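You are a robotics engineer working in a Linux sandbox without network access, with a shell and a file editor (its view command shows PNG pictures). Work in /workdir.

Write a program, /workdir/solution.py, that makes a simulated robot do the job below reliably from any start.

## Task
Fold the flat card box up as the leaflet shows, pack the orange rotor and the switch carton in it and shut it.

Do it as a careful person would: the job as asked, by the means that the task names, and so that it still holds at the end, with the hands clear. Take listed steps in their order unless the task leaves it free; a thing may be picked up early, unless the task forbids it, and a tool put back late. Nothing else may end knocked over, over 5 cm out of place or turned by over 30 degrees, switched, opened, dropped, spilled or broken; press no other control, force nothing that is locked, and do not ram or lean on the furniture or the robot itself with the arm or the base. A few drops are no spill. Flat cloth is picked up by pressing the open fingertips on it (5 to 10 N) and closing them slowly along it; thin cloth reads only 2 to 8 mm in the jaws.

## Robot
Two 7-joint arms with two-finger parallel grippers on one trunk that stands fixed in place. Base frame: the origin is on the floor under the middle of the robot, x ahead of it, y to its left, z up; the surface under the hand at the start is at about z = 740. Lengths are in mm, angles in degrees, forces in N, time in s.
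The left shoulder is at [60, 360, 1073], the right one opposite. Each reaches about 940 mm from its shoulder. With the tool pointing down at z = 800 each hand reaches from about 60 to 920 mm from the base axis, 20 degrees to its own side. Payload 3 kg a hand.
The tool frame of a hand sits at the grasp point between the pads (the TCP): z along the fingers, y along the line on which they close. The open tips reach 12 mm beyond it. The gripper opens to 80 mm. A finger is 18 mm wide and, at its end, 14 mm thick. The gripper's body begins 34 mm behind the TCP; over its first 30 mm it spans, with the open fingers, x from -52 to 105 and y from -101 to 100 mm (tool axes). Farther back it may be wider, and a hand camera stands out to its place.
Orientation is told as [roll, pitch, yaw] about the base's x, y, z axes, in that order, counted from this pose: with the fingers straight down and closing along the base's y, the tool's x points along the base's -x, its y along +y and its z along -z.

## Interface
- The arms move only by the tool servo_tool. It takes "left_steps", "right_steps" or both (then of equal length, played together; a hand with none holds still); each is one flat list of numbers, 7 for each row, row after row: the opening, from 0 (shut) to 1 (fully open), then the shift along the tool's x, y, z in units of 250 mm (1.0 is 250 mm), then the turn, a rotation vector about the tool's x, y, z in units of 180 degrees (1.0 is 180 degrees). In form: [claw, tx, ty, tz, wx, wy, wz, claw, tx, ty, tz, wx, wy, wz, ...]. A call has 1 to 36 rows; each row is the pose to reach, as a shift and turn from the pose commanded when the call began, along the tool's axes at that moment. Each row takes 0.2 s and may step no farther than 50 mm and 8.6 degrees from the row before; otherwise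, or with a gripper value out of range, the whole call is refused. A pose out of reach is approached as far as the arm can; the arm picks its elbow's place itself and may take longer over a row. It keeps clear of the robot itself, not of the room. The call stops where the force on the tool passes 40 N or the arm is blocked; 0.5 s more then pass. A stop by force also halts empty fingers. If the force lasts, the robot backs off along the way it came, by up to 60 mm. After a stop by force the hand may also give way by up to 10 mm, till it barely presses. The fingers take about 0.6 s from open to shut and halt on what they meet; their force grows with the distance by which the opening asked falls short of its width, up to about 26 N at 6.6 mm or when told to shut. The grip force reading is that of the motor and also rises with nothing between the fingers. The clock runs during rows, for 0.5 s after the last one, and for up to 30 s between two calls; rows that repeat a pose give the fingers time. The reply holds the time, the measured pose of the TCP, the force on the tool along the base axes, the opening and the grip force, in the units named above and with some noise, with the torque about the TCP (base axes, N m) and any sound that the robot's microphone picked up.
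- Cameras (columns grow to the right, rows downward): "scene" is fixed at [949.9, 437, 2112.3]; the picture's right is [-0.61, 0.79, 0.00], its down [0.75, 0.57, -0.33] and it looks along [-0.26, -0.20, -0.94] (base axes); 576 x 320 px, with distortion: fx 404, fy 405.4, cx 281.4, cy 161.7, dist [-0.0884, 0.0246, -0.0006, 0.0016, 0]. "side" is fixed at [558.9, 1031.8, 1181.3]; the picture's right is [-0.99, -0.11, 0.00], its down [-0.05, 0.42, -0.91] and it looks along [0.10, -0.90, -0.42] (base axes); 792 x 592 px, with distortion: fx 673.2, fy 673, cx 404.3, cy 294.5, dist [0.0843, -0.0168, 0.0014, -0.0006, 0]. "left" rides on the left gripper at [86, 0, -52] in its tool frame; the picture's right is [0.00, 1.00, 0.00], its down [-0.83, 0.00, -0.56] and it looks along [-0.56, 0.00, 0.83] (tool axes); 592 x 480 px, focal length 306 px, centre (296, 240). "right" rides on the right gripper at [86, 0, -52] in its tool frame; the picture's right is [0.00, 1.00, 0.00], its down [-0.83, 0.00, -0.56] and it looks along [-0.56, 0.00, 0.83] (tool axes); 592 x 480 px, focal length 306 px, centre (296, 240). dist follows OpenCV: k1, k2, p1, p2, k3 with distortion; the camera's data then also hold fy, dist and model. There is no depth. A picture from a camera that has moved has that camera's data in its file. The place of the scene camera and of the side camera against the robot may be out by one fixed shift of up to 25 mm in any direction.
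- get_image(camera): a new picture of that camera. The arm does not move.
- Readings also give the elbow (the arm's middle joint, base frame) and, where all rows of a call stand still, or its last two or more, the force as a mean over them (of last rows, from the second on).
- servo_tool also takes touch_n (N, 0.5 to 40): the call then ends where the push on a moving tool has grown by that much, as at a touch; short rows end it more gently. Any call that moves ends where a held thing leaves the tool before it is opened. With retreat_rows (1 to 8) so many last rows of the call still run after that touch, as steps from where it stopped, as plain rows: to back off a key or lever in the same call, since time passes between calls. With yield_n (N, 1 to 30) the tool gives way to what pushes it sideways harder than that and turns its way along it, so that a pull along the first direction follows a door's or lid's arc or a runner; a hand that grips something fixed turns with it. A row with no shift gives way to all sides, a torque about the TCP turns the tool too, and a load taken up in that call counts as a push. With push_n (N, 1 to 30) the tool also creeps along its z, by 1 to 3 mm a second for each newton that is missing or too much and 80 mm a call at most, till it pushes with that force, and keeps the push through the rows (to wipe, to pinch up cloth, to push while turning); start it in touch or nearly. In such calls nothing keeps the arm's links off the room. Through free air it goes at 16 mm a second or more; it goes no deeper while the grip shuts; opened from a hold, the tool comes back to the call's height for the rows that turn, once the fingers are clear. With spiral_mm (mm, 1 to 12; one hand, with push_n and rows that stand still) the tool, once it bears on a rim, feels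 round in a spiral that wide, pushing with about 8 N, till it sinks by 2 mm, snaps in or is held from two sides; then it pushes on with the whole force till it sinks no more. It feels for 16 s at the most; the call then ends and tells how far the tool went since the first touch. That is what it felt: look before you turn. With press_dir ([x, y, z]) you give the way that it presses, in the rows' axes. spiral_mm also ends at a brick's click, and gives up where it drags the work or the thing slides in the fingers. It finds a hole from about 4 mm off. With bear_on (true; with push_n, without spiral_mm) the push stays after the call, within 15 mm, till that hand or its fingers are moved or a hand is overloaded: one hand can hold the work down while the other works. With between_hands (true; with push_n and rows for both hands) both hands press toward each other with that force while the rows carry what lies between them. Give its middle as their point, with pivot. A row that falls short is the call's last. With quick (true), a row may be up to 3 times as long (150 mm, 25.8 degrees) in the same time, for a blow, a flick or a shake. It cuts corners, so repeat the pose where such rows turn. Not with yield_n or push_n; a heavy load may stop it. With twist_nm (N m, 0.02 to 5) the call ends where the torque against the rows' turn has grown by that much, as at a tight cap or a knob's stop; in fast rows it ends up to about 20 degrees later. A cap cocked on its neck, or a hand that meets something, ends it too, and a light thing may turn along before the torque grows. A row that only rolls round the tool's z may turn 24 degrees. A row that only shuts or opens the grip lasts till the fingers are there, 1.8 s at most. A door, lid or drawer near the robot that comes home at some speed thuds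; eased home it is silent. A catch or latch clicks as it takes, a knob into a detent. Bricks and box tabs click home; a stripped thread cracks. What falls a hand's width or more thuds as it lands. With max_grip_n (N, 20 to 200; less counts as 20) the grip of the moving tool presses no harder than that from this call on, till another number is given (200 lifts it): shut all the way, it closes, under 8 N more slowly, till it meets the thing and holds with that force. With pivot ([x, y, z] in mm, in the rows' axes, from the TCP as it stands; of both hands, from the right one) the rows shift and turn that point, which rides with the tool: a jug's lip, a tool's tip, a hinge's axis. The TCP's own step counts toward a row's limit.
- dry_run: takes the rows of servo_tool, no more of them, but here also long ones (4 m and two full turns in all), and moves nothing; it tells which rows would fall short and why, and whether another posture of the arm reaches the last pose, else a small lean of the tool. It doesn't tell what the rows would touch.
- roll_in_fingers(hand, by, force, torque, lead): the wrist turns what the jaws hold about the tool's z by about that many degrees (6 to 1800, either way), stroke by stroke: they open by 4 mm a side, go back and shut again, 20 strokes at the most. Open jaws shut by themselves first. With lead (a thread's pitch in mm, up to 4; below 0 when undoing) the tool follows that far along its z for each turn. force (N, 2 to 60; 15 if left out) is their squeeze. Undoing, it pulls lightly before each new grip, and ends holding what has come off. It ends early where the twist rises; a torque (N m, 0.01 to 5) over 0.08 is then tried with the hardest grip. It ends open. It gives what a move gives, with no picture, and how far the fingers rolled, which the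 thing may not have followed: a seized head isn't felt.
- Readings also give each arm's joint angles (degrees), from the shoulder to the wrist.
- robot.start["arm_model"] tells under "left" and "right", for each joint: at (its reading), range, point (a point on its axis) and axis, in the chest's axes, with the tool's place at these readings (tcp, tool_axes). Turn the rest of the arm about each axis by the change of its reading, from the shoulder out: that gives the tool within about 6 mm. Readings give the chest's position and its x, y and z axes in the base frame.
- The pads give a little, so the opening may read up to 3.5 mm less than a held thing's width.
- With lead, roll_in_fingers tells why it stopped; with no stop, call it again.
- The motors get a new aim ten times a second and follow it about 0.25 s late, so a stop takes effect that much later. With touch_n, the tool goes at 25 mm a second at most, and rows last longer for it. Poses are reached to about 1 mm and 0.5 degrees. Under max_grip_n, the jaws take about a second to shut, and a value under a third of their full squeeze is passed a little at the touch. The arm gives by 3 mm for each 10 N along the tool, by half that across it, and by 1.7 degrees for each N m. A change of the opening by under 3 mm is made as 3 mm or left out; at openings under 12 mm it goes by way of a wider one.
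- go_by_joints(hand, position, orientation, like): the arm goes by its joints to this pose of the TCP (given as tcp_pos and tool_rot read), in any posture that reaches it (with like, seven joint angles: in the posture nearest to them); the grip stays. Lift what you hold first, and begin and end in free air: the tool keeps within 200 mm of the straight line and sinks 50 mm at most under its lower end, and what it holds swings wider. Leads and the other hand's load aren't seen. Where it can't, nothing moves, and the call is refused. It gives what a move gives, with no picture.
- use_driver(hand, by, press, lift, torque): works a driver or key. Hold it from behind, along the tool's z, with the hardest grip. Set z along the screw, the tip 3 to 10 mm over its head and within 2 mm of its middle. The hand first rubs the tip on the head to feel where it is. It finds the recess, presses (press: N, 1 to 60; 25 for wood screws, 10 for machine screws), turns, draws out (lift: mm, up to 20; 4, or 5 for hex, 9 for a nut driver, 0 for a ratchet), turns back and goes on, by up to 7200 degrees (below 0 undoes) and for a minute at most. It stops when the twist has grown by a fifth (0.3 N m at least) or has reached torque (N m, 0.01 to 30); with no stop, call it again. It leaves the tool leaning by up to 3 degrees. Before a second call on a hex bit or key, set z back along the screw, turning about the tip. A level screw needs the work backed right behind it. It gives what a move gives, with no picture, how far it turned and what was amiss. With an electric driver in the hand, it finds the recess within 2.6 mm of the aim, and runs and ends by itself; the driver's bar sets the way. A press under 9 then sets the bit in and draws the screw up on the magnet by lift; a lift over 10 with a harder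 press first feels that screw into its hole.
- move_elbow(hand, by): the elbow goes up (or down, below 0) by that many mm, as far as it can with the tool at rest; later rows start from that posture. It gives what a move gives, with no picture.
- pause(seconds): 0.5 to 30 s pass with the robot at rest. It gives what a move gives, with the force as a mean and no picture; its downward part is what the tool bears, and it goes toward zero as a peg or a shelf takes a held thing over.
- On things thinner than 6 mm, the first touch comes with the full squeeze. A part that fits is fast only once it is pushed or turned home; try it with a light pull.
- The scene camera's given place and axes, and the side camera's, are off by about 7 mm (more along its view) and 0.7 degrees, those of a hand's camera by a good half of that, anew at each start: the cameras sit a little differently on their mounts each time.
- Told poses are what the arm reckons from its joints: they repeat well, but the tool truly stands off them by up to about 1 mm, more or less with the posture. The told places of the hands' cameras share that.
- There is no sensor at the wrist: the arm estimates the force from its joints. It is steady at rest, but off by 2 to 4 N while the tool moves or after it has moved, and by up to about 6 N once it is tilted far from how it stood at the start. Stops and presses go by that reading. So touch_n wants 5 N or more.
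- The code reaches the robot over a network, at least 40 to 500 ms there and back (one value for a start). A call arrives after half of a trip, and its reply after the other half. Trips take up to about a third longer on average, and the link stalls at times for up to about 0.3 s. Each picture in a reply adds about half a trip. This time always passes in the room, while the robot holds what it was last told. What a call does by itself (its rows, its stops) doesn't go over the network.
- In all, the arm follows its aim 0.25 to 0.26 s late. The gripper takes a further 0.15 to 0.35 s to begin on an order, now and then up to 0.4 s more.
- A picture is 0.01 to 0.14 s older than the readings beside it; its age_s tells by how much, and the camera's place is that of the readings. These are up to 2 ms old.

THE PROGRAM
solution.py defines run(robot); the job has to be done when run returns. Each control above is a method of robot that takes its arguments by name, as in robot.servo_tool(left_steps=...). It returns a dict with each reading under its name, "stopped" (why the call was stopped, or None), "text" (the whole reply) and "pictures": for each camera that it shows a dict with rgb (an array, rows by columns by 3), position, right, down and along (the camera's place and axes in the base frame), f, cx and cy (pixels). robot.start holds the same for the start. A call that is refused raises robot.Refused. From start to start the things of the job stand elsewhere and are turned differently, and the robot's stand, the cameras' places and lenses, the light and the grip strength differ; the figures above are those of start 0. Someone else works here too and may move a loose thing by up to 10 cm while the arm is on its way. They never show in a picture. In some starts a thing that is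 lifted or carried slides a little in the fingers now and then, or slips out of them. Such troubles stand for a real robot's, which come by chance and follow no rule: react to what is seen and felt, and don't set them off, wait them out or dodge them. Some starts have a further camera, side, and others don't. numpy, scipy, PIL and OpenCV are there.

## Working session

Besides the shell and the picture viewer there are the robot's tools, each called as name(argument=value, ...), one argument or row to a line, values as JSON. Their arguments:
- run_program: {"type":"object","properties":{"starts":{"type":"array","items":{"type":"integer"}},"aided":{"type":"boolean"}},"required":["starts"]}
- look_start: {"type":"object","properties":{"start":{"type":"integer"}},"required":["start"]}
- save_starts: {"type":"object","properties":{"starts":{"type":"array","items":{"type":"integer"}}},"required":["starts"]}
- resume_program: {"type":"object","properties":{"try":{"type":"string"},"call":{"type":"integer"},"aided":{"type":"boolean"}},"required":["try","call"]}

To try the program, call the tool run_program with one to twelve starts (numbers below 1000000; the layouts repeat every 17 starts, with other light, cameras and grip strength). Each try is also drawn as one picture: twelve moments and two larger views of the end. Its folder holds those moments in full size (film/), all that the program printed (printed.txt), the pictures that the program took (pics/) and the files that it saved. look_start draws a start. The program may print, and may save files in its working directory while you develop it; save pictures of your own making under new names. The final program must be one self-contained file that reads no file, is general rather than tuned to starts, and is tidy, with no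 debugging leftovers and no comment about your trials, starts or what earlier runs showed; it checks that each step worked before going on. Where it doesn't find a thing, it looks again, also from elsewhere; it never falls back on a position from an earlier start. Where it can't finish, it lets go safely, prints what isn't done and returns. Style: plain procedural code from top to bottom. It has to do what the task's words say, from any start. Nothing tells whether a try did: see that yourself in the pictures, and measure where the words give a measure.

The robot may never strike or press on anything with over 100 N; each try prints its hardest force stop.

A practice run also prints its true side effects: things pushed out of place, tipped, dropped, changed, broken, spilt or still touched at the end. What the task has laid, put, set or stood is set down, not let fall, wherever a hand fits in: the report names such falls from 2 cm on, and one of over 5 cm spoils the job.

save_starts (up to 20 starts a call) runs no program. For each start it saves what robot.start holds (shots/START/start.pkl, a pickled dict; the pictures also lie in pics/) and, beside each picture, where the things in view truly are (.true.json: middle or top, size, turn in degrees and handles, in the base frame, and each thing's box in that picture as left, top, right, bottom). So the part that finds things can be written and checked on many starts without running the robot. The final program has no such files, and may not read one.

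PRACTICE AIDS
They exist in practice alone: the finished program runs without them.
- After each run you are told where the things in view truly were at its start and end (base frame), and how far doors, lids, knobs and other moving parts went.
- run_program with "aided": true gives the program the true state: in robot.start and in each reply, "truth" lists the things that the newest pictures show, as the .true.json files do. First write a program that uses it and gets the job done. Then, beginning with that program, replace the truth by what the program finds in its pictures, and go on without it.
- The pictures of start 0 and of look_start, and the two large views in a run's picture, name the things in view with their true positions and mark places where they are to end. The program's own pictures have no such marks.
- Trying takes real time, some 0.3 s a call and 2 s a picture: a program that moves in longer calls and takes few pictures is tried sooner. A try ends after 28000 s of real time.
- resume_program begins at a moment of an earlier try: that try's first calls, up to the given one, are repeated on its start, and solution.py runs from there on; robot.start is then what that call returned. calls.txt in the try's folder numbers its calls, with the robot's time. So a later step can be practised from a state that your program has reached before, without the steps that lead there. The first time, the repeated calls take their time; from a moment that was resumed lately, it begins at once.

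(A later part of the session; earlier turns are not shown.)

run_program(
  starts=[38,42,27,29,30,32,33,18,17,20,22,26],
)

```text
start 38: the program ran to its end; ended at 683 s after 389 calls; force stops 0; side effects: none; picture: runs/065_start38/film.png
truly, at the start (base frame, mm): flat card box middle [605.0, 74.0, 741.0], turned -17.0 degrees; orange rotor middle [829.0, -150.0, 749.0], turned 31.0 degrees; flat card box inside top [606.0, 76.0, 743.0], turned -17.0 degrees; switch carton middle [594.0, -194.0, 749.0], turned -22.0 degrees; flat card box back wall middle [638.0, 182.0, 741.0], turned to -0.0 degrees (shut 90.0, open 0.0); flat card box lid middle [669.0, 286.0, 741.0], turned to 0.0 degrees (shut 90.0, open 0.0); flat card box left back ear middle [525.0, 216.0, 741.0], turned to 0.0 degrees (shut 90.0, open 0.0); flat card box left lid wing middle [567.0, 320.0, 741.0], turned to 0.0 degrees (shut 90.0, open 0.0); flat card box right back ear middle [751.0, 147.0, 741.0], turned to 0.0 degrees (shut 90.0, open 0.0); flat card box right lid wing middle [773.0, 258.0, 741.0], turned to 0.0 degrees (shut 90.0, open 0.0); flat card box left side middle [492.0, 108.0, 741.0], turned to 0.0 degrees (shut 90.0, open 0.0); flat card box inner wall middle [555.0, -91.0, 741.0], turned to -0.0 degrees (shut 90.0, open 0.0); flat card box lid flap middle [700.0, 385.0, 741.0], turned to 0.0 degrees (shut 90.0, open 0.0); flat card box wall top middle [564.0, -63.0, 741.0], turned to -0.0 degrees (shut 90.0, open 0.0); flat card box right side middle [718.0, 40.0, 741.0], turned to 0.0 degrees (shut 90.0, open 0.0); flat card box front wall middle [572.0, -34.0, 741.0], turned to -0.0 degrees (shut 90.0, open 0.0)
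truly, at the end (base frame, mm): flat card box middle [496.0, 147.0, 741.0], turned 1.0 degrees; orange rotor middle [531.0, 176.0, 752.0], turned 134.0 degrees; flat card box inside top [496.0, 149.0, 743.0], turned 1.0 degrees; switch carton middle [456.0, 128.0, 752.0], turned 91.0 degrees; flat card box wall top middle [497.0, 63.0, 795.0], turned to 89.6 degrees (shut 90.0, open 0.0); flat card box lid flap middle [497.0, 72.0, 774.0], turned to 87.7 degrees (shut 90.0, open 0.0); flat card box front wall middle [497.0, 60.0, 768.0], turned to 89.5 degrees (shut 90.0, open 0.0); flat card box inner wall middle [497.0, 67.0, 768.0], turned to 89.6 degrees (shut 90.0, open 0.0); flat card box right front ear middle [560.0, 64.0, 768.0], turned to 89.6 degrees (shut 90.0, open 0.0); flat card box left front ear middle [435.0, 63.0, 768.0], turned to 89.6 degrees (shut 90.0, open 0.0); flat card box lid middle [496.0, 154.0, 795.0], turned to 91.9 degrees (shut 90.0, open 0.0); flat card box right lid wing middle [584.0, 152.0, 775.0], turned to 89.0 degrees (shut 90.0, open 0.0); flat card box left lid wing middle [409.0, 149.0, 775.0], turned to 89.3 degrees (shut 90.0, open 0.0); flat card box right side middle [588.0, 148.0, 768.0], turned to 89.2 degrees (shut 90.0, open 0.0); flat card box left side middle [404.0, 146.0, 768.0], turned to 89.2 degrees (shut 90.0, open 0.0); flat card box back wall middle [495.0, 235.0, 768.0], turned to 87.6 degrees (shut 90.0, open 0.0)
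truly, parts that move: flat card box back wall turns from 90 (shut) to 0 (open) degrees: -0 at the start, -0.2 to 90.5 on the way, 87.6 at the end; flat card box lid turns from 90 (shut) to 0 (open) degrees: 0 at the start, -0.9 to 91.9 on the way, 91.9 at the end; flat card box left back ear turns from 90 (shut) to 0 (open) degrees: 0 at the start, -1.3 to 168.5 on the way, 89.5 at the end; flat card box left lid wing turns from 90 (shut) to 0 (open) degrees: 0 at the start, 0 to 168.2 on the way, 89.3 at the end; flat card box right back ear turns from 90 (shut) to 0 (open) degrees: 0 at the start, -1.2 to 168.8 on the way, 89.5 at the end; flat card box right lid wing turns from 90 (shut) to 0 (open) degrees: 0 at the start, 0 to 168.2 on the way, 89 at the end; flat card box left side turns from 90 (shut) to 0 (open) degrees: 0 at the start, -0.4 to 135.3 on the way, 89.2 at the end; flat card box inner wall turns from 90 (shut) to 0 (open) degrees: -0 at the start, -1.4 to 102.4 on the way, 89.6 at the end
packing the rotor: the rotor is not in the fingers
The box is folded, packed and shut.

start 42: the program ran to its end; ended at 468 s after 283 calls; force stops 3, the hardest at 40 N; side effects: none; picture: runs/065_start42/film.png
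truly, at the start (base frame, mm): flat card box middle [570.0, 187.0, 741.0], turned 2.0 degrees; orange rotor middle [781.0, -156.0, 749.0], turned -28.0 degrees; flat card box inside top [570.0, 188.0, 743.0], turned 2.0 degrees; switch carton middle [544.0, -175.0, 749.0], turned -119.0 degrees; flat card box left back ear middle [448.0, 295.0, 741.0], turned to 0.0 degrees (shut 90.0, open 0.0); flat card box left side middle [452.0, 182.0, 741.0], turned to 0.0 degrees (shut 90.0, open 0.0); flat card box back wall middle [566.0, 300.0, 741.0], turned to -0.0 degrees (shut 90.0, open 0.0); flat card box left lid wing middle [454.0, 407.0, 741.0], turned to 0.0 degrees (shut 90.0, open 0.0); flat card box lid middle [562.0, 408.0, 741.0], turned to 0.0 degrees (shut 90.0, open 0.0); flat card box left front ear middle [457.0, 70.0, 741.0], turned to -0.0 degrees (shut 90.0, open 0.0); flat card box front wall middle [575.0, 74.0, 741.0], turned to -0.0 degrees (shut 90.0, open 0.0); flat card box right back ear middle [684.0, 304.0, 741.0], turned to 0.0 degrees (shut 90.0, open 0.0); flat card box right side middle [688.0, 191.0, 741.0], turned to 0.0 degrees (shut 90.0, open 0.0); flat card box wall top middle [576.0, 44.0, 741.0], turned to -0.0 degrees (shut 90.0, open 0.0); flat card box right lid wing middle [669.0, 415.0, 741.0], turned to 0.0 degrees (shut 90.0, open 0.0); flat card box inner wall middle [577.0, 14.0, 741.0], turned to -0.0 degrees (shut 90.0, open 0.0)
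truly, at the end (base frame, mm): flat card box middle [544.0, 144.0, 742.0], turned 0.0 degrees; orange rotor middle [781.0, -156.0, 749.0], turned -28.0 degrees; flat card box inside top [544.0, 146.0, 743.0], turned 0.0 degrees; switch carton middle [544.0, -175.0, 749.0], turned -119.0 degrees; flat card box wall top middle [543.0, 61.0, 795.0], turned to 81.6 degrees (shut 90.0, open 0.0); flat card box front wall middle [543.0, 58.0, 768.0], turned to 89.5 degrees (shut 90.0, open 0.0); flat card box inner wall middle [543.0, 65.0, 769.0], turned to 97.5 degrees (shut 90.0, open 0.0); flat card box left front ear middle [481.0, 61.0, 769.0], turned to 89.6 degrees (shut 90.0, open 0.0); flat card box right front ear middle [606.0, 61.0, 769.0], turned to 89.6 degrees (shut 90.0, open 0.0); flat card box lid middle [545.0, 366.0, 741.0], turned to 0.0 degrees (shut 90.0, open 0.0); flat card box right lid wing middle [633.0, 369.0, 762.0], turned to 88.6 degrees (shut 90.0, open 0.0); flat card box lid flap middle [546.0, 469.0, 742.0], turned to 0.0 degrees (shut 90.0, open 0.0); flat card box left lid wing middle [438.0, 370.0, 742.0], turned to 0.0 degrees (shut 90.0, open 0.0); flat card box left side middle [452.0, 145.0, 768.0], turned to 88.8 degrees (shut 90.0, open 0.0); flat card box right side middle [636.0, 144.0, 768.0], turned to 88.8 degrees (shut 90.0, open 0.0); flat card box back wall middle [545.0, 258.0, 742.0], turned to -0.0 degrees (shut 90.0, open 0.0)
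truly, parts that move: flat card box left back ear turns from 90 (shut) to 0 (open) degrees: 0 at the start, -1.8 to 168.9 on the way, 88.9 at the end; flat card box left side turns from 90 (shut) to 0 (open) degrees: 0 at the start, 0 to 135.8 on the way, 88.8 at the end; flat card box back wall turns from 90 (shut) to 0 (open) degrees: -0 at the start, -0.2 to 0.9 on the way, -0 at the end; flat card box left lid wing turns from 90 (shut) to 0 (open) degrees: 0 at the start, 0 to 0.1 on the way, 0 at the end; flat card box lid turns from 90 (shut) to 0 (open) degrees: 0 at the start, 0 to 0.1 on the way, 0 at the end; flat card box left front ear turns from 90 (shut) to 0 (open) degrees: -0 at the start, -1.7 to 155.2 on the way, 89.6 at the end; flat card box front wall turns from 90 (shut) to 0 (open) degrees: -0 at the start, -0 to 90.5 on the way, 89.5 at the end; flat card box right back ear turns from 90 (shut) to 0 (open) degrees: 0 at the start, 0 to 168.9 on the way, 89.5 at the end
folding the near wing: stopped in row 4 (left hand): the force on the tool passed its limit at 40 N
folding the near wing: stopped in row 3 (left hand): the force on the tool passed its limit at 40 N
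folding the near wing: stopped in row 3 (left hand): the force on the tool passed its limit at 40 N
Not done: folding the near wing, and all that follows it.

start 27: the program ran to its end; ended at 767 s after 404 calls; force stops 1, the hardest at 52 N; side effects: none; picture: runs/065_start27/film.png
truly, at the start (base frame, mm): flat card box middle [644.0, 115.0, 741.0], turned 8.0 degrees; orange rotor middle [599.0, -127.0, 749.0], turned -50.0 degrees; flat card box inside top [644.0, 117.0, 743.0], turned 8.0 degrees; switch carton middle [620.0, -261.0, 749.0], turned -137.0 degrees; flat card box left side middle [527.0, 100.0, 741.0], turned to 0.0 degrees (shut 90.0, open 0.0); flat card box left back ear middle [512.0, 211.0, 741.0], turned to 0.0 degrees (shut 90.0, open 0.0); flat card box back wall middle [629.0, 228.0, 741.0], turned to -0.0 degrees (shut 90.0, open 0.0); flat card box left front ear middle [542.0, -12.0, 741.0], turned to -0.0 degrees (shut 90.0, open 0.0); flat card box left lid wing middle [508.0, 324.0, 741.0], turned to 0.0 degrees (shut 90.0, open 0.0); flat card box front wall middle [659.0, 3.0, 741.0], turned to -0.0 degrees (shut 90.0, open 0.0); flat card box lid middle [615.0, 335.0, 741.0], turned to 0.0 degrees (shut 90.0, open 0.0); flat card box wall top middle [663.0, -26.0, 741.0], turned to -0.0 degrees (shut 90.0, open 0.0); flat card box right side middle [762.0, 131.0, 741.0], turned to 0.0 degrees (shut 90.0, open 0.0); flat card box right back ear middle [746.0, 243.0, 741.0], turned to 0.0 degrees (shut 90.0, open 0.0); flat card box inner wall middle [667.0, -56.0, 741.0], turned to -0.0 degrees (shut 90.0, open 0.0); flat card box right lid wing middle [721.0, 352.0, 741.0], turned to 0.0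 degrees (shut 90.0, open 0.0)
truly, at the end (base frame, mm): flat card box middle [541.0, 148.0, 741.0], turned 0.0 degrees; orange rotor middle [577.0, 176.0, 752.0], turned 45.0 degrees; flat card box inside top [541.0, 149.0, 743.0], turned 0.0 degrees; switch carton middle [501.0, 128.0, 752.0], turned -90.0 degrees; flat card box wall top middle [541.0, 64.0, 795.0], turned to 83.9 degrees (shut 90.0, open 0.0); flat card box lid flap middle [541.0, 72.0, 772.0], turned to 87.2 degrees (shut 90.0, open 0.0); flat card box front wall middle [541.0, 61.0, 768.0], turned to 89.5 degrees (shut 90.0, open 0.0); flat card box inner wall middle [541.0, 68.0, 769.0], turned to 95.3 degrees (shut 90.0, open 0.0); flat card box right front ear middle [604.0, 64.0, 768.0], turned to 89.6 degrees (shut 90.0, open 0.0); flat card box left front ear middle [479.0, 64.0, 768.0], turned to 89.6 degrees (shut 90.0, open 0.0); flat card box lid middle [541.0, 155.0, 794.0], turned to 92.5 degrees (shut 90.0, open 0.0); flat card box right lid wing middle [628.0, 152.0, 774.0], turned to 89.5 degrees (shut 90.0, open 0.0); flat card box left lid wing middle [454.0, 151.0, 774.0], turned to 89.1 degrees (shut 90.0, open 0.0); flat card box right side middle [633.0, 148.0, 768.0], turned to 89.3 degrees (shut 90.0, open 0.0); flat card box left side middle [449.0, 148.0, 768.0], turned to 89.3 degrees (shut 90.0, open 0.0); flat card box back wall middle [541.0, 235.0, 768.0], turned to 87.6 degrees (shut 90.0, open 0.0)
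truly, parts that move: flat card box left side turns from 90 (shut) to 0 (open) degrees: 0 at the start, 0 to 136.6 on the way, 89.3 at the end; flat card box left back ear turns from 90 (shut) to 0 (open) degrees: 0 at the start, -2.8 to 168.3 on the way, 89.7 at the end; flat card box back wall turns from 90 (shut) to 0 (open) degrees: -0 at the start, -0.1 to 90.5 on the way, 87.6 at the end; flat card box left front ear turns from 90 (shut) to 0 (open) degrees: -0 at the start, -2.7 to 156.2 on the way, 89.6 at the end; flat card box left lid wing turns from 90 (shut) to 0 (open) degrees: 0 at the start, 0 to 167.4 on the way, 89.1 at the end; flat card box front wall turns from 90 (shut) to 0 (open) degrees: -0 at the start, -0 to 90.5 on the way, 89.5 at the end; flat card box lid turns from 90 (shut) to 0 (open) degrees: 0 at the start, -0.7 to 92.5 on the way, 92.5 at the end; flat card box wall top turns from 90 (shut) to 0 (open) degrees: -0 at the start, -0.2 to 96.9 on the way, 83.9 at the end
folding the near wing: stopped in row 4 (left hand): the force on the tool passed its limit at 52 N
The box is folded, packed and shut.

start 29: the program ran to its end; ended at 101 s after 70 calls; force stops 0; side effects: none; picture: runs/065_start29/film.png
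truly, at the start (base frame, mm): flat card box middle [652.0, 215.0, 741.0], turned 29.0 degrees; orange rotor middle [752.0, -101.0, 749.0], turned 27.0 degrees; flat card box inside top [652.0, 217.0, 743.0], turned 29.0 degrees; switch carton middle [580.0, -40.0, 749.0], turned -43.0 degrees; flat card box back wall middle [597.0, 314.0, 741.0], turned to -0.0 degrees (shut 90.0, open 0.0); flat card box left back ear middle [494.0, 256.0, 741.0], turned to 0.0 degrees (shut 90.0, open 0.0); flat card box left side middle [549.0, 157.0, 741.0], turned to 0.0 degrees (shut 90.0, open 0.0); flat card box lid middle [544.0, 408.0, 741.0], turned to -0.0 degrees (shut 90.0, open 0.0); flat card box left lid wing middle [449.0, 359.0, 741.0], turned to 0.0 degrees (shut 90.0, open 0.0); flat card box right back ear middle [700.0, 371.0, 741.0], turned to 0.0 degrees (shut 90.0, open 0.0); flat card box right side middle [755.0, 273.0, 741.0], turned to -0.0 degrees (shut 90.0, open 0.0); flat card box right lid wing middle [636.0, 464.0, 741.0], turned to 0.0 degrees (shut 90.0, open 0.0); flat card box left front ear middle [605.0, 59.0, 741.0], turned to -0.0 degrees (shut 90.0, open 0.0); flat card box front wall middle [708.0, 117.0, 741.0], turned to -0.0 degrees (shut 90.0, open 0.0); flat card box lid flap middle [493.0, 498.0, 741.0], turned to 0.0 degrees (shut 90.0, open 0.0); flat card box inner wall middle [737.0, 65.0, 741.0], turned to -0.0 degrees (shut 90.0, open 0.0)
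truly, at the end (base frame, mm): flat card box middle [672.0, 233.0, 742.0], turned 30.0 degrees; orange rotor middle [752.0, -101.0, 749.0], turned 27.0 degrees; flat card box inside top [672.0, 234.0, 743.0], turned 30.0 degrees; switch carton middle [580.0, -40.0, 749.0], turned -43.0 degrees; flat card box lid middle [561.0, 424.0, 741.0], turned to 0.0 degrees (shut 90.0, open 0.0); flat card box left front ear middle [627.0, 76.0, 742.0], turned to 0.0 degrees (shut 90.0, open 0.0); flat card box front wall middle [729.0, 135.0, 742.0], turned to 0.0 degrees (shut 90.0, open 0.0); flat card box wall top middle [744.0, 109.0, 742.0], turned to 0.0 degrees (shut 90.0, open 0.0); flat card box lid flap middle [509.0, 513.0, 741.0], turned to 0.0 degrees (shut 90.0, open 0.0); flat card box inner wall middle [759.0, 83.0, 742.0], turned to 0.0 degrees (shut 90.0, open 0.0); flat card box left lid wing middle [466.0, 372.0, 742.0], turned to 0.0 degrees (shut 90.0, open 0.0); flat card box right lid wing middle [652.0, 481.0, 742.0], turned to 0.0 degrees (shut 90.0, open 0.0); flat card box left side middle [570.0, 173.0, 742.0], turned to 0.0 degrees (shut 90.0, open 0.0); flat card box back wall middle [615.0, 330.0, 741.0], turned to -0.0 degrees (shut 90.0, open 0.0); flat card box right front ear middle [831.0, 195.0, 742.0], turned to 0.0 degrees (shut 90.0, open 0.0); flat card box left back ear middle [514.0, 270.0, 742.0], turned to 0.0 degrees (shut 90.0, open 0.0)
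truly, parts that move: flat card box back wall turns from 90 (shut) to 0 (open) degrees: -0 at the start, -0 to -0 on the way, -0 at the end; flat card box left back ear turns from 90 (shut) to 0 (open) degrees: 0 at the start, 0 to 0 on the way, 0 at the end; flat card box left side turns from 90 (shut) to 0 (open) degrees: 0 at the start, 0 to 0 on the way, 0 at the end; flat card box lid turns from 90 (shut) to 0 (open) degrees: -0 at the start, -0 to -0 on the way, 0 at the end; flat card box left lid wing turns from 90 (shut) to 0 (open) degrees: 0 at the start, 0 to 0 on the way, 0 at the end; flat card box right back ear turns from 90 (shut) to 0 (open) degrees: 0 at the start, 0 to 0 on the way, 0 at the end; flat card box right side turns from 90 (shut) to 0 (open) degrees: -0 at the start, -0 to -0 on the way, 0 at the end; flat card box right lid wing turns from 90 (shut) to 0 (open) degrees: 0 at the start, 0 to 0 on the way, 0 at the end
Not done: bringing the blank into reach, and all that follows it.

start 30: the program ran to its end; ended at 745 s after 443 calls; force stops 0; side effects: none; picture: runs/065_start30/film.png
truly, at the start (base frame, mm): flat card box middle [587.0, 126.0, 741.0], turned 17.0 degrees; orange rotor middle [758.0, -134.0, 749.0], turned 65.0 degrees; flat card box inside top [587.0, 128.0, 743.0], turned 17.0 degrees; switch carton middle [556.0, -208.0, 749.0], turned 16.0 degrees; flat card box right back ear middle [668.0, 268.0, 741.0], turned to 0.0 degrees (shut 90.0, open 0.0); flat card box back wall middle [554.0, 235.0, 741.0], turned to -0.0 degrees (shut 90.0, open 0.0); flat card box right lid wing middle [625.0, 373.0, 741.0], turned to 0.0 degrees (shut 90.0, open 0.0); flat card box right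 side middle [700.0, 161.0, 741.0], turned to 0.0 degrees (shut 90.0, open 0.0); flat card box lid middle [523.0, 338.0, 741.0], turned to 0.0 degrees (shut 90.0, open 0.0); flat card box left front ear middle [507.0, -16.0, 741.0], turned to -0.0 degrees (shut 90.0, open 0.0); flat card box left back ear middle [442.0, 200.0, 741.0], turned to 0.0 degrees (shut 90.0, open 0.0); flat card box inner wall middle [638.0, -39.0, 741.0], turned to -0.0 degrees (shut 90.0, open 0.0); flat card box left lid wing middle [419.0, 310.0, 741.0], turned to 0.0 degrees (shut 90.0, open 0.0); flat card box wall top middle [629.0, -11.0, 741.0], turned to -0.0 degrees (shut 90.0, open 0.0); flat card box left side middle [474.0, 92.0, 741.0], turned to 0.0 degrees (shut 90.0, open 0.0); leaflet middle [914.0, 175.0, 873.0], turned -81.0 degrees
truly, at the end (base frame, mm): flat card box middle [579.0, 106.0, 741.0], turned -1.0 degrees; orange rotor middle [613.0, 134.0, 752.0], turned 134.0 degrees; flat card box inside top [579.0, 107.0, 743.0], turned -1.0 degrees; switch carton middle [537.0, 88.0, 752.0], turned 90.0 degrees; flat card box wall top middle [577.0, 22.0, 795.0], turned to 83.2 degrees (shut 90.0, open 0.0); flat card box lid flap middle [577.0, 30.0, 774.0], turned to 87.8 degrees (shut 90.0, open 0.0); flat card box front wall middle [577.0, 19.0, 768.0], turned to 89.5 degrees (shut 90.0, open 0.0); flat card box inner wall middle [577.0, 26.0, 769.0], turned to 95.9 degrees (shut 90.0, open 0.0); flat card box right front ear middle [640.0, 21.0, 768.0], turned to 89.6 degrees (shut 90.0, open 0.0); flat card box left front ear middle [515.0, 24.0, 768.0], turned to 89.6 degrees (shut 90.0, open 0.0); flat card box lid middle [579.0, 113.0, 795.0], turned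 to 91.8 degrees (shut 90.0, open 0.0); flat card box right lid wing middle [666.0, 107.0, 775.0], turned to 89.2 degrees (shut 90.0, open 0.0); flat card box left lid wing middle [492.0, 111.0, 775.0], turned to 88.9 degrees (shut 90.0, open 0.0); flat card box right side middle [671.0, 103.0, 768.0], turned to 89.2 degrees (shut 90.0, open 0.0); flat card box left side middle [487.0, 108.0, 768.0], turned to 89.2 degrees (shut 90.0, open 0.0); flat card box back wall middle [581.0, 193.0, 768.0], turned to 87.6 degrees (shut 90.0, open 0.0)
truly, parts that move: flat card box right back ear turns from 90 (shut) to 0 (open) degrees: 0 at the start, -0.6 to 169 on the way, 89.7 at the end; flat card box back wall turns from 90 (shut) to 0 (open) degrees: -0 at the start, -0.5 to 90.5 on the way, 87.6 at the end; flat card box right lid wing turns from 90 (shut) to 0 (open) degrees: 0 at the start, 0 to 168.8 on the way, 89.2 at the end; flat card box right side turns from 90 (shut) to 0 (open) degrees: 0 at the start, 0 to 134.7 on the way, 89.2 at the end; flat card box lid turns from 90 (shut) to 0 (open) degrees: 0 at the start, -0.6 to 91.8 on the way, 91.8 at the end; flat card box left front ear turns from 90 (shut) to 0 (open) degrees: -0 at the start, -0.7 to 156.1 on the way, 89.6 at the end; flat card box left back ear turns from 90 (shut) to 0 (open) degrees: 0 at the start, -0.8 to 169.4 on the way, 89.7 at the end; flat card box inner wall turns from 90 (shut) to 0 (open) degrees: -0 at the start, -1.4 to 107.8 on the way, 95.9 at the end
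The box is folded, packed and shut.

start 32: the program ran to its end; ended at 659 s after 351 calls; force stops 0; side effects: none; picture: runs/065_start32/film.png
truly, at the start (base frame, mm): flat card box middle [539.0, 113.0, 741.0], turned 15.0 degrees; orange rotor middle [677.0, -138.0, 749.0], turned 134.0 degrees; flat card box inside top [538.0, 114.0, 743.0], turned 15.0 degrees; switch carton middle [479.0, -195.0, 749.0], turned 67.0 degrees; flat card box back wall middle [510.0, 222.0, 741.0], turned to -0.0 degrees (shut 90.0, open 0.0); flat card box right back ear middle [624.0, 252.0, 741.0], turned to 0.0 degrees (shut 90.0, open 0.0); flat card box left back ear middle [396.0, 191.0, 741.0], turned to 0.0 degrees (shut 90.0, open 0.0); flat card box lid middle [482.0, 327.0, 741.0], turned to -0.0 degrees (shut 90.0, open 0.0); flat card box right side middle [653.0, 143.0, 741.0], turned to 0.0 degrees (shut 90.0, open 0.0); flat card box left side middle [424.0, 82.0, 741.0], turned to 0.0 degrees (shut 90.0, open 0.0); flat card box right lid wing middle [585.0, 357.0, 741.0], turned to 0.0 degrees (shut 90.0, open 0.0); flat card box left lid wing middle [377.0, 302.0, 741.0], turned to 0.0 degrees (shut 90.0, open 0.0); flat card box front wall middle [568.0, 3.0, 741.0], turned to -0.0 degrees (shut 90.0, open 0.0); flat card box inner wall middle [583.0, -54.0, 741.0], turned to -0.0 degrees (shut 90.0, open 0.0); flat card box lid flap middle [455.0, 427.0, 741.0], turned to 0.0 degrees (shut 90.0, open 0.0); flat card box wall top middle [575.0, -26.0, 741.0], turned to -0.0 degrees (shut 90.0, open 0.0)
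truly, at the end (base frame, mm): flat card box middle [556.0, 141.0, 742.0], turned 3.0 degrees; orange rotor middle [677.0, -138.0, 749.0], turned 134.0 degrees; flat card box inside top [556.0, 143.0, 743.0], turned 3.0 degrees; switch carton middle [479.0, -195.0, 749.0], turned 67.0 degrees; flat card box inner wall middle [566.0, -20.0, 766.0], turned to 1.3 degrees (shut 90.0, open 0.0); flat card box right front ear middle [631.0, 58.0, 775.0], turned to 81.5 degrees (shut 90.0, open 0.0); flat card box left front ear middle [492.0, 50.0, 774.0], turned to 82.0 degrees (shut 90.0, open 0.0); flat card box wall top middle [564.0, -1.0, 744.0], turned to 46.6 degrees (shut 90.0, open 0.0); flat card box front wall middle [563.0, 28.0, 741.0], turned to 0.0 degrees (shut 90.0, open 0.0); flat card box lid middle [543.0, 362.0, 741.0], turned to 0.0 degrees (shut 90.0, open 0.0); flat card box lid flap middle [537.0, 465.0, 742.0], turned to 0.0 degrees (shut 90.0, open 0.0); flat card box right lid wing middle [650.0, 372.0, 742.0], turned to 0.1 degrees (shut 90.0, open 0.0); flat card box left lid wing middle [436.0, 359.0, 742.0], turned to 0.1 degrees (shut 90.0, open 0.0); flat card box right side middle [654.0, 147.0, 767.0], turned to 75.2 degrees (shut 90.0, open 0.0); flat card box left side middle [458.0, 135.0, 767.0], turned to 75.9 degrees (shut 90.0, open 0.0); flat card box back wall middle [549.0, 254.0, 742.0], turned to -0.0 degrees (shut 90.0, open 0.0)
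truly, parts that move: flat card box back wall turns from 90 (shut) to 0 (open) degrees: -0 at the start, -0.2 to 8.9 on the way, -0 at the end; flat card box right back ear turns from 90 (shut) to 0 (open) degrees: 0 at the start, -0.5 to 168.2 on the way, 88.1 at the end; flat card box left back ear turns from 90 (shut) to 0 (open) degrees: 0 at the start, -1.7 to 172 on the way, 89.6 at the end; flat card box lid turns from 90 (shut) to 0 (open) degrees: -0 at the start, -0 to 0.1 on the way, 0 at the end; flat card box right side turns from 90 (shut) to 0 (open) degrees: 0 at the start, 0 to 134.6 on the way, 75.2 at the end; flat card box left side turns from 90 (shut) to 0 (open) degrees: 0 at the start, 0 to 135.7 on the way, 75.9 at the end; flat card box right lid wing turns from 90 (shut) to 0 (open) degrees: 0 at the start, 0 to 0.1 on the way, 0.1 at the end; flat card box left lid wing turns from 90 (shut) to 0 (open) degrees: 0 at the start, 0 to 0.1 on the way, 0.1 at the end
Not done: folding and locking the front wall, and all that follows it.

start 33: the program ran to its end; ended at 680 s after 343 calls; force stops 3, the hardest at 50 N; side effects: none; picture: runs/065_start33/film.png
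truly, at the start (base frame, mm): flat card box middle [535.0, 155.0, 741.0], turned 7.0 degrees; orange rotor middle [711.0, -176.0, 749.0], turned 26.0 degrees; flat card box inside top [535.0, 156.0, 743.0], turned 7.0 degrees; switch carton middle [505.0, -109.0, 749.0], turned -24.0 degrees; flat card box back wall middle [521.0, 267.0, 741.0], turned to -0.0 degrees (shut 90.0, open 0.0); flat card box lid middle [508.0, 374.0, 741.0], turned to 0.0 degrees (shut 90.0, open 0.0); flat card box left back ear middle [404.0, 252.0, 741.0], turned to 0.0 degrees (shut 90.0, open 0.0); flat card box left lid wing middle [400.0, 364.0, 741.0], turned to 0.0 degrees (shut 90.0, open 0.0); flat card box right back ear middle [638.0, 281.0, 741.0], turned to 0.0 degrees (shut 90.0, open 0.0); flat card box right lid wing middle [614.0, 391.0, 741.0], turned to 0.0 degrees (shut 90.0, open 0.0); flat card box inner wall middle [557.0, -16.0, 741.0], turned to -0.0 degrees (shut 90.0, open 0.0); flat card box lid flap middle [495.0, 477.0, 741.0], turned to 0.0 degrees (shut 90.0, open 0.0); flat card box left side middle [418.0, 140.0, 741.0], turned to 0.0 degrees (shut 90.0, open 0.0); flat card box wall top middle [553.0, 13.0, 741.0], turned to -0.0 degrees (shut 90.0, open 0.0); flat card box right side middle [652.0, 169.0, 741.0], turned to 0.0 degrees (shut 90.0, open 0.0); flat card box front wall middle [549.0, 42.0, 741.0], turned to -0.0 degrees (shut 90.0, open 0.0)
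truly, at the end (base frame, mm): flat card box middle [567.0, 122.0, 742.0], turned 0.0 degrees; orange rotor middle [711.0, -176.0, 749.0], turned 26.0 degrees; flat card box inside top [567.0, 124.0, 743.0], turned 0.0 degrees; switch carton middle [475.0, -135.0, 749.0], turned -23.0 degrees; flat card box wall top middle [567.0, 39.0, 795.0], turned to 81.4 degrees (shut 90.0, open 0.0); flat card box front wall middle [567.0, 35.0, 768.0], turned to 89.5 degrees (shut 90.0, open 0.0); flat card box inner wall middle [567.0, 43.0, 769.0], turned to 97.7 degrees (shut 90.0, open 0.0); flat card box right front ear middle [630.0, 38.0, 769.0], turned to 89.6 degrees (shut 90.0, open 0.0); flat card box left front ear middle [504.0, 39.0, 769.0], turned to 89.6 degrees (shut 90.0, open 0.0); flat card box lid middle [569.0, 344.0, 741.0], turned to 0.0 degrees (shut 90.0, open 0.0); flat card box right lid wing middle [656.0, 346.0, 762.0], turned to 90.5 degrees (shut 90.0, open 0.0); flat card box lid flap middle [569.0, 447.0, 742.0], turned to 0.0 degrees (shut 90.0, open 0.0); flat card box left lid wing middle [461.0, 348.0, 743.0], turned to 3.9 degrees (shut 90.0, open 0.0); flat card box right side middle [660.0, 122.0, 768.0], turned to 88.8 degrees (shut 90.0, open 0.0); flat card box left side middle [475.0, 123.0, 768.0], turned to 88.8 degrees (shut 90.0, open 0.0); flat card box back wall middle [568.0, 236.0, 742.0], turned to -0.0 degrees (shut 90.0, open 0.0)
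truly, parts that move: flat card box back wall turns from 90 (shut) to 0 (open) degrees: -0 at the start, -0.3 to 0.8 on the way, -0 at the end; flat card box lid turns from 90 (shut) to 0 (open) degrees: 0 at the start, 0 to 0.1 on the way, 0 at the end; flat card box left back ear turns from 90 (shut) to 0 (open) degrees: 0 at the start, -2.3 to 168.8 on the way, 90.7 at the end; flat card box left lid wing turns from 90 (shut) to 0 (open) degrees: 0 at the start, 0 to 3.9 on the way, 3.9 at the end; flat card box right back ear turns from 90 (shut) to 0 (open) degrees: 0 at the start, -0.5 to 172 on the way, 92 at the end; flat card box right lid wing turns from 90 (shut) to 0 (open) degrees: 0 at the start, 0 to 167.6 on the way, 90.5 at the end; flat card box inner wall turns from 90 (shut) to 0 (open) degrees: -0 at the start, -0 to 108.3 on the way, 97.7 at the end; flat card box lid flap turns from 90 (shut) to 0 (open) degrees: 0 at the start, 0 to 0 on the way, 0 at the end
bringing the blank into reach: stopped in row 2 (left hand): the force on the tool passed its limit at 41 N
folding the near wing: stopped in row 3 (left hand): the force on the tool passed its limit at 50 N
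folding the near wing: stopped in row 4 (left hand): the force on the tool passed its limit at 40 N
Not done: folding the near wing, and all that follows it.

start 18: the program ran to its end; ended at 645 s after 333 calls; force stops 0; side effects: none; picture: runs/065_start18/film.png
truly, at the start (base frame, mm): flat card box middle [599.0, 76.0, 741.0], turned 0.0 degrees; orange rotor middle [602.0, -228.0, 749.0], turned -91.0 degrees; flat card box inside top [599.0, 77.0, 743.0], turned 0.0 degrees; switch carton middle [424.0, -190.0, 749.0], turned -151.0 degrees; flat card box left back ear middle [482.0, 189.0, 741.0], turned to 0.0 degrees (shut 90.0, open 0.0); flat card box back wall middle [600.0, 189.0, 741.0], turned to -0.0 degrees (shut 90.0, open 0.0); flat card box left lid wing middle [493.0, 301.0, 741.0], turned to 0.0 degrees (shut 90.0, open 0.0); flat card box inner wall middle [598.0, -97.0, 741.0], turned to -0.0 degrees (shut 90.0, open 0.0); flat card box left side middle [481.0, 76.0, 741.0], turned to 0.0 degrees (shut 90.0, open 0.0); flat card box lid middle [600.0, 297.0, 741.0], turned to 0.0 degrees (shut 90.0, open 0.0); flat card box wall top middle [599.0, -68.0, 741.0], turned to -0.0 degrees (shut 90.0, open 0.0); flat card box left front ear middle [481.0, -36.0, 741.0], turned to -0.0 degrees (shut 90.0, open 0.0); flat card box right back ear middle [718.0, 188.0, 741.0], turned to 0.0 degrees (shut 90.0, open 0.0); flat card box front wall middle [599.0, -38.0, 741.0], turned to -0.0 degrees (shut 90.0, open 0.0); flat card box lid flap middle [601.0, 400.0, 741.0], turned to 0.0 degrees (shut 90.0, open 0.0); flat card box right lid wing middle [708.0, 300.0, 741.0], turned to 0.0 degrees (shut 90.0, open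 0.0)
truly, at the end (base frame, mm): flat card box middle [537.0, 139.0, 742.0], turned 0.0 degrees; orange rotor middle [602.0, -228.0, 749.0], turned -91.0 degrees; flat card box inside top [537.0, 140.0, 743.0], turned 0.0 degrees; switch carton middle [424.0, -190.0, 749.0], turned -151.0 degrees; flat card box inner wall middle [536.0, -23.0, 768.0], turned to 1.3 degrees (shut 90.0, open 0.0); flat card box left front ear middle [467.0, 52.0, 774.0], turned to 81.8 degrees (shut 90.0, open 0.0); flat card box right front ear middle [607.0, 51.0, 775.0], turned to 82.8 degrees (shut 90.0, open 0.0); flat card box wall top middle [536.0, -3.0, 746.0], turned to 45.3 degrees (shut 90.0, open 0.0); flat card box front wall middle [537.0, 25.0, 743.0], turned to 2.3 degrees (shut 90.0, open 0.0); flat card box lid middle [539.0, 360.0, 741.0], turned to 0.0 degrees (shut 90.0, open 0.0); flat card box lid flap middle [540.0, 463.0, 742.0], turned to 0.0 degrees (shut 90.0, open 0.0); flat card box left lid wing middle [432.0, 364.0, 742.0], turned to 0.1 degrees (shut 90.0, open 0.0); flat card box right lid wing middle [647.0, 362.0, 742.0], turned to 0.1 degrees (shut 90.0, open 0.0); flat card box left side middle [440.0, 139.0, 767.0], turned to 76.5 degrees (shut 90.0, open 0.0); flat card box right side middle [636.0, 138.0, 767.0], turned to 75.1 degrees (shut 90.0, open 0.0); flat card box back wall middle [538.0, 252.0, 742.0], turned to -0.0 degrees (shut 90.0, open 0.0)
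truly, parts that move: flat card box left back ear turns from 90 (shut) to 0 (open) degrees: 0 at the start, -3.3 to 169.8 on the way, 92.1 at the end; flat card box back wall turns from 90 (shut) to 0 (open) degrees: -0 at the start, -0.1 to 7.9 on the way, -0 at the end; flat card box left lid wing turns from 90 (shut) to 0 (open) degrees: 0 at the start, 0 to 0.1 on the way, 0.1 at the end; flat card box inner wall turns from 90 (shut) to 0 (open) degrees: -0 at the start, -1.1 to 14 on the way, 1.3 at the end; flat card box left side turns from 90 (shut) to 0 (open) degrees: 0 at the start, 0 to 137 on the way, 76.5 at the end; flat card box lid turns from 90 (shut) to 0 (open) degrees: 0 at the start, -0.1 to 0.1 on the way, 0 at the end; flat card box wall top turns from 90 (shut) to 0 (open) degrees: -0 at the start, -0.2 to 82.5 on the way, 45.3 at the end; flat card box left front ear turns from 90 (shut) to 0 (open) degrees: -0 at the start, -3.2 to 152.9 on the way, 81.8 at the end
Not done: folding and locking the front wall, and all that follows it.

start 17: the program ran to its end; ended at 94 s after 68 calls; force stops 0; side effects: none; picture: runs/065_start17/film.png
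truly, at the start (base frame, mm): flat card box middle [639.0, 216.0, 741.0], turned 23.0 degrees; orange rotor middle [727.0, -183.0, 749.0], turned 5.0 degrees; flat card box inside top [639.0, 217.0, 743.0], turned 23.0 degrees; switch carton middle [779.0, -59.0, 749.0], turned 52.0 degrees; flat card box left back ear middle [487.0, 273.0, 741.0], turned to 0.0 degrees (shut 90.0, open 0.0); flat card box back wall middle [595.0, 320.0, 741.0], turned to -0.0 degrees (shut 90.0, open 0.0); flat card box left lid wing middle [453.0, 381.0, 741.0], turned to 0.0 degrees (shut 90.0, open 0.0); flat card box lid middle [553.0, 420.0, 741.0], turned to -0.0 degrees (shut 90.0, open 0.0); flat card box left side middle [530.0, 170.0, 741.0], turned to 0.0 degrees (shut 90.0, open 0.0); flat card box left front ear middle [574.0, 66.0, 741.0], turned to -0.0 degrees (shut 90.0, open 0.0); flat card box inner wall middle [706.0, 57.0, 741.0], turned to -0.0 degrees (shut 90.0, open 0.0); flat card box right back ear middle [704.0, 365.0, 741.0], turned to 0.0 degrees (shut 90.0, open 0.0); flat card box wall top middle [695.0, 84.0, 741.0], turned to -0.0 degrees (shut 90.0, open 0.0); flat card box right lid wing middle [651.0, 465.0, 741.0], turned to 0.0 degrees (shut 90.0, open 0.0); flat card box lid flap middle [513.0, 515.0, 741.0], turned to 0.0 degrees (shut 90.0, open 0.0); flat card box front wall middle [683.0, 111.0, 741.0], turned to -0.0 degrees (shut 90.0, open 0.0)
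truly, at the end (base frame, mm): flat card box middle [699.0, 207.0, 742.0], turned 25.0 degrees; orange rotor middle [727.0, -183.0, 749.0], turned 5.0 degrees; flat card box inside top [698.0, 209.0, 743.0], turned 25.0 degrees; switch carton middle [779.0, -59.0, 749.0], turned 52.0 degrees; flat card box lid middle [607.0, 408.0, 741.0], turned to 0.0 degrees (shut 90.0, open 0.0); flat card box wall top middle [758.0, 77.0, 742.0], turned to 0.0 degrees (shut 90.0, open 0.0); flat card box front wall middle [746.0, 104.0, 742.0], turned to 0.0 degrees (shut 90.0, open 0.0); flat card box lid flap middle [564.0, 502.0, 741.0], turned to 0.0 degrees (shut 90.0, open 0.0); flat card box left front ear middle [638.0, 56.0, 742.0], turned to 0.0 degrees (shut 90.0, open 0.0); flat card box inner wall middle [770.0, 50.0, 742.0], turned to 0.0 degrees (shut 90.0, open 0.0); flat card box left lid wing middle [507.0, 367.0, 742.0], turned to 0.0 degrees (shut 90.0, open 0.0); flat card box right lid wing middle [703.0, 456.0, 742.0], turned to 0.0 degrees (shut 90.0, open 0.0); flat card box left side middle [591.0, 158.0, 742.0], turned to 0.0 degrees (shut 90.0, open 0.0); flat card box back wall middle [652.0, 310.0, 742.0], turned to -0.0 degrees (shut 90.0, open 0.0); flat card box right front ear middle [853.0, 154.0, 742.0], turned to 0.0 degrees (shut 90.0, open 0.0); flat card box left back ear middle [545.0, 260.0, 742.0], turned to 0.0 degrees (shut 90.0, open 0.0)
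truly, parts that move: flat card box left back ear turns from 90 (shut) to 0 (open) degrees: 0 at the start, 0 to 0 on the way, 0 at the end; flat card box back wall turns from 90 (shut) to 0 (open) degrees: -0 at the start, -0 to -0 on the way, -0 at the end; flat card box left lid wing turns from 90 (shut) to 0 (open) degrees: 0 at the start, 0 to 0 on the way, 0 at the end; flat card box lid turns from 90 (shut) to 0 (open) degrees: -0 at the start, -0 to -0 on the way, 0 at the end; flat card box left side turns from 90 (shut) to 0 (open) degrees: 0 at the start, 0 to 0 on the way, 0 at the end; flat card box left front ear turns from 90 (shut) to 0 (open) degrees: -0 at the start, -0 to -0 on the way, 0 at the end; flat card box inner wall turns from 90 (shut) to 0 (open) degrees: -0 at the start, -0 to -0 on the way, 0 at the end; flat card box right back ear turns from 90 (shut) to 0 (open) degrees: 0 at the start, 0 to 0 on the way, 0 at the end
Not done: bringing the blank into reach, and all that follows it.

start 20: the program ran to its end; ended at 832 s after 460 calls; force stops 1, the hardest at 40 N; side effects: none; picture: runs/065_start20/film.png
truly, at the start (base frame, mm): flat card box middle [665.0, 265.0, 741.0], turned -4.0 degrees; orange rotor middle [864.0, -49.0, 749.0], turned -44.0 degrees; flat card box inside top [665.0, 267.0, 743.0], turned -4.0 degrees; switch carton middle [631.0, -104.0, 749.0], turned 140.0 degrees; flat card box left side middle [547.0, 274.0, 741.0], turned to 0.0 degrees (shut 90.0, open 0.0); flat card box left front ear middle [538.0, 162.0, 741.0], turned to -0.0 degrees (shut 90.0, open 0.0); flat card box left back ear middle [556.0, 387.0, 741.0], turned to 0.0 degrees (shut 90.0, open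 0.0); flat card box front wall middle [656.0, 152.0, 741.0], turned to -0.0 degrees (shut 90.0, open 0.0); flat card box wall top middle [654.0, 123.0, 741.0], turned to -0.0 degrees (shut 90.0, open 0.0); flat card box back wall middle [673.0, 378.0, 741.0], turned to -0.0 degrees (shut 90.0, open 0.0); flat card box inner wall middle [651.0, 93.0, 741.0], turned to -0.0 degrees (shut 90.0, open 0.0); flat card box left lid wing middle [574.0, 498.0, 741.0], turned to 0.0 degrees (shut 90.0, open 0.0); flat card box right side middle [782.0, 256.0, 741.0], turned to 0.0 degrees (shut 90.0, open 0.0); flat card box right front ear middle [774.0, 144.0, 741.0], turned to -0.0 degrees (shut 90.0, open 0.0); flat card box lid middle [682.0, 486.0, 741.0], turned to 0.0 degrees (shut 90.0, open 0.0); flat card box right back ear middle [791.0, 369.0, 741.0], turned to 0.0 degrees (shut 90.0, open 0.0)
truly, at the end (base frame, mm): flat card box middle [594.0, 86.0, 741.0], turned -1.0 degrees; orange rotor middle [628.0, 114.0, 752.0], turned 44.0 degrees; flat card box inside top [594.0, 88.0, 743.0], turned -1.0 degrees; switch carton middle [553.0, 65.0, 752.0], turned -90.0 degrees; flat card box wall top middle [592.0, 3.0, 795.0], turned to 82.2 degrees (shut 90.0, open 0.0); flat card box lid flap middle [593.0, 11.0, 773.0], turned to 87.9 degrees (shut 90.0, open 0.0); flat card box front wall middle [592.0, 0.0, 768.0], turned to 89.5 degrees (shut 90.0, open 0.0); flat card box inner wall middle [592.0, 7.0, 769.0], turned to 96.9 degrees (shut 90.0, open 0.0); flat card box right front ear middle [655.0, 2.0, 768.0], turned to 89.6 degrees (shut 90.0, open 0.0); flat card box left front ear middle [530.0, 4.0, 768.0], turned to 89.6 degrees (shut 90.0, open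 0.0); flat card box lid middle [594.0, 93.0, 795.0], turned to 91.9 degrees (shut 90.0, open 0.0); flat card box right lid wing middle [681.0, 89.0, 774.0], turned to 89.3 degrees (shut 90.0, open 0.0); flat card box left lid wing middle [506.0, 91.0, 774.0], turned to 88.3 degrees (shut 90.0, open 0.0); flat card box right side middle [685.0, 85.0, 768.0], turned to 89.2 degrees (shut 90.0, open 0.0); flat card box left side middle [502.0, 88.0, 768.0], turned to 89.2 degrees (shut 90.0, open 0.0); flat card box back wall middle [595.0, 174.0, 768.0], turned to 87.9 degrees (shut 90.0, open 0.0)
truly, parts that move: flat card box left side turns from 90 (shut) to 0 (open) degrees: 0 at the start, -0.2 to 135.1 on the way, 89.2 at the end; flat card box left front ear turns from 90 (shut) to 0 (open) degrees: -0 at the start, -1 to 155.8 on the way, 89.6 at the end; flat card box left back ear turns from 90 (shut) to 0 (open) degrees: 0 at the start, -1 to 168.1 on the way, 91.4 at the end; flat card box front wall turns from 90 (shut) to 0 (open) degrees: -0 at the start, -0 to 90.5 on the way, 89.5 at the end; flat card box wall top turns from 90 (shut) to 0 (open) degrees: -0 at the start, -0.2 to 98.6 on the way, 82.2 at the end; flat card box back wall turns from 90 (shut) to 0 (open) degrees: -0 at the start, -0.1 to 90.5 on the way, 87.9 at the end; flat card box inner wall turns from 90 (shut) to 0 (open) degrees: -0 at the start, -0 to 108.3 on the way, 96.9 at the end; flat card box left lid wing turns from 90 (shut) to 0 (open) degrees: 0 at the start, 0 to 165.1 on the way, 88.3 at the end
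drawing the rotor nearer: stopped in row 11 (right hand): the force on the tool passed its limit at 40 N
The box is folded, packed and shut.

start 22: the program ran to its end; ended at 724 s after 420 calls; force stops 0; side effects: none; picture: runs/065_start22/film.png
truly, at the start (base frame, mm): flat card box middle [746.0, 295.0, 741.0], turned 17.0 degrees; orange rotor middle [747.0, -68.0, 749.0], turned -125.0 degrees; flat card box inside top [745.0, 296.0, 743.0], turned 17.0 degrees; switch carton middle [609.0, -36.0, 749.0], turned -30.0 degrees; flat card box left back ear middle [600.0, 368.0, 741.0], turned to 0.0 degrees (shut 90.0, open 0.0); flat card box left side middle [633.0, 260.0, 741.0], turned to 0.0 degrees (shut 90.0, open 0.0); flat card box left lid wing middle [577.0, 478.0, 741.0], turned to 0.0 degrees (shut 90.0, open 0.0); flat card box left front ear middle [666.0, 153.0, 741.0], turned to -0.0 degrees (shut 90.0, open 0.0); flat card box back wall middle [713.0, 403.0, 741.0], turned to -0.0 degrees (shut 90.0, open 0.0); flat card box lid middle [681.0, 506.0, 741.0], turned to 0.0 degrees (shut 90.0, open 0.0); flat card box front wall middle [779.0, 186.0, 741.0], turned to -0.0 degrees (shut 90.0, open 0.0); flat card box wall top middle [788.0, 158.0, 741.0], turned to -0.0 degrees (shut 90.0, open 0.0); flat card box lid flap middle [651.0, 605.0, 741.0], turned to 0.0 degrees (shut 90.0, open 0.0)
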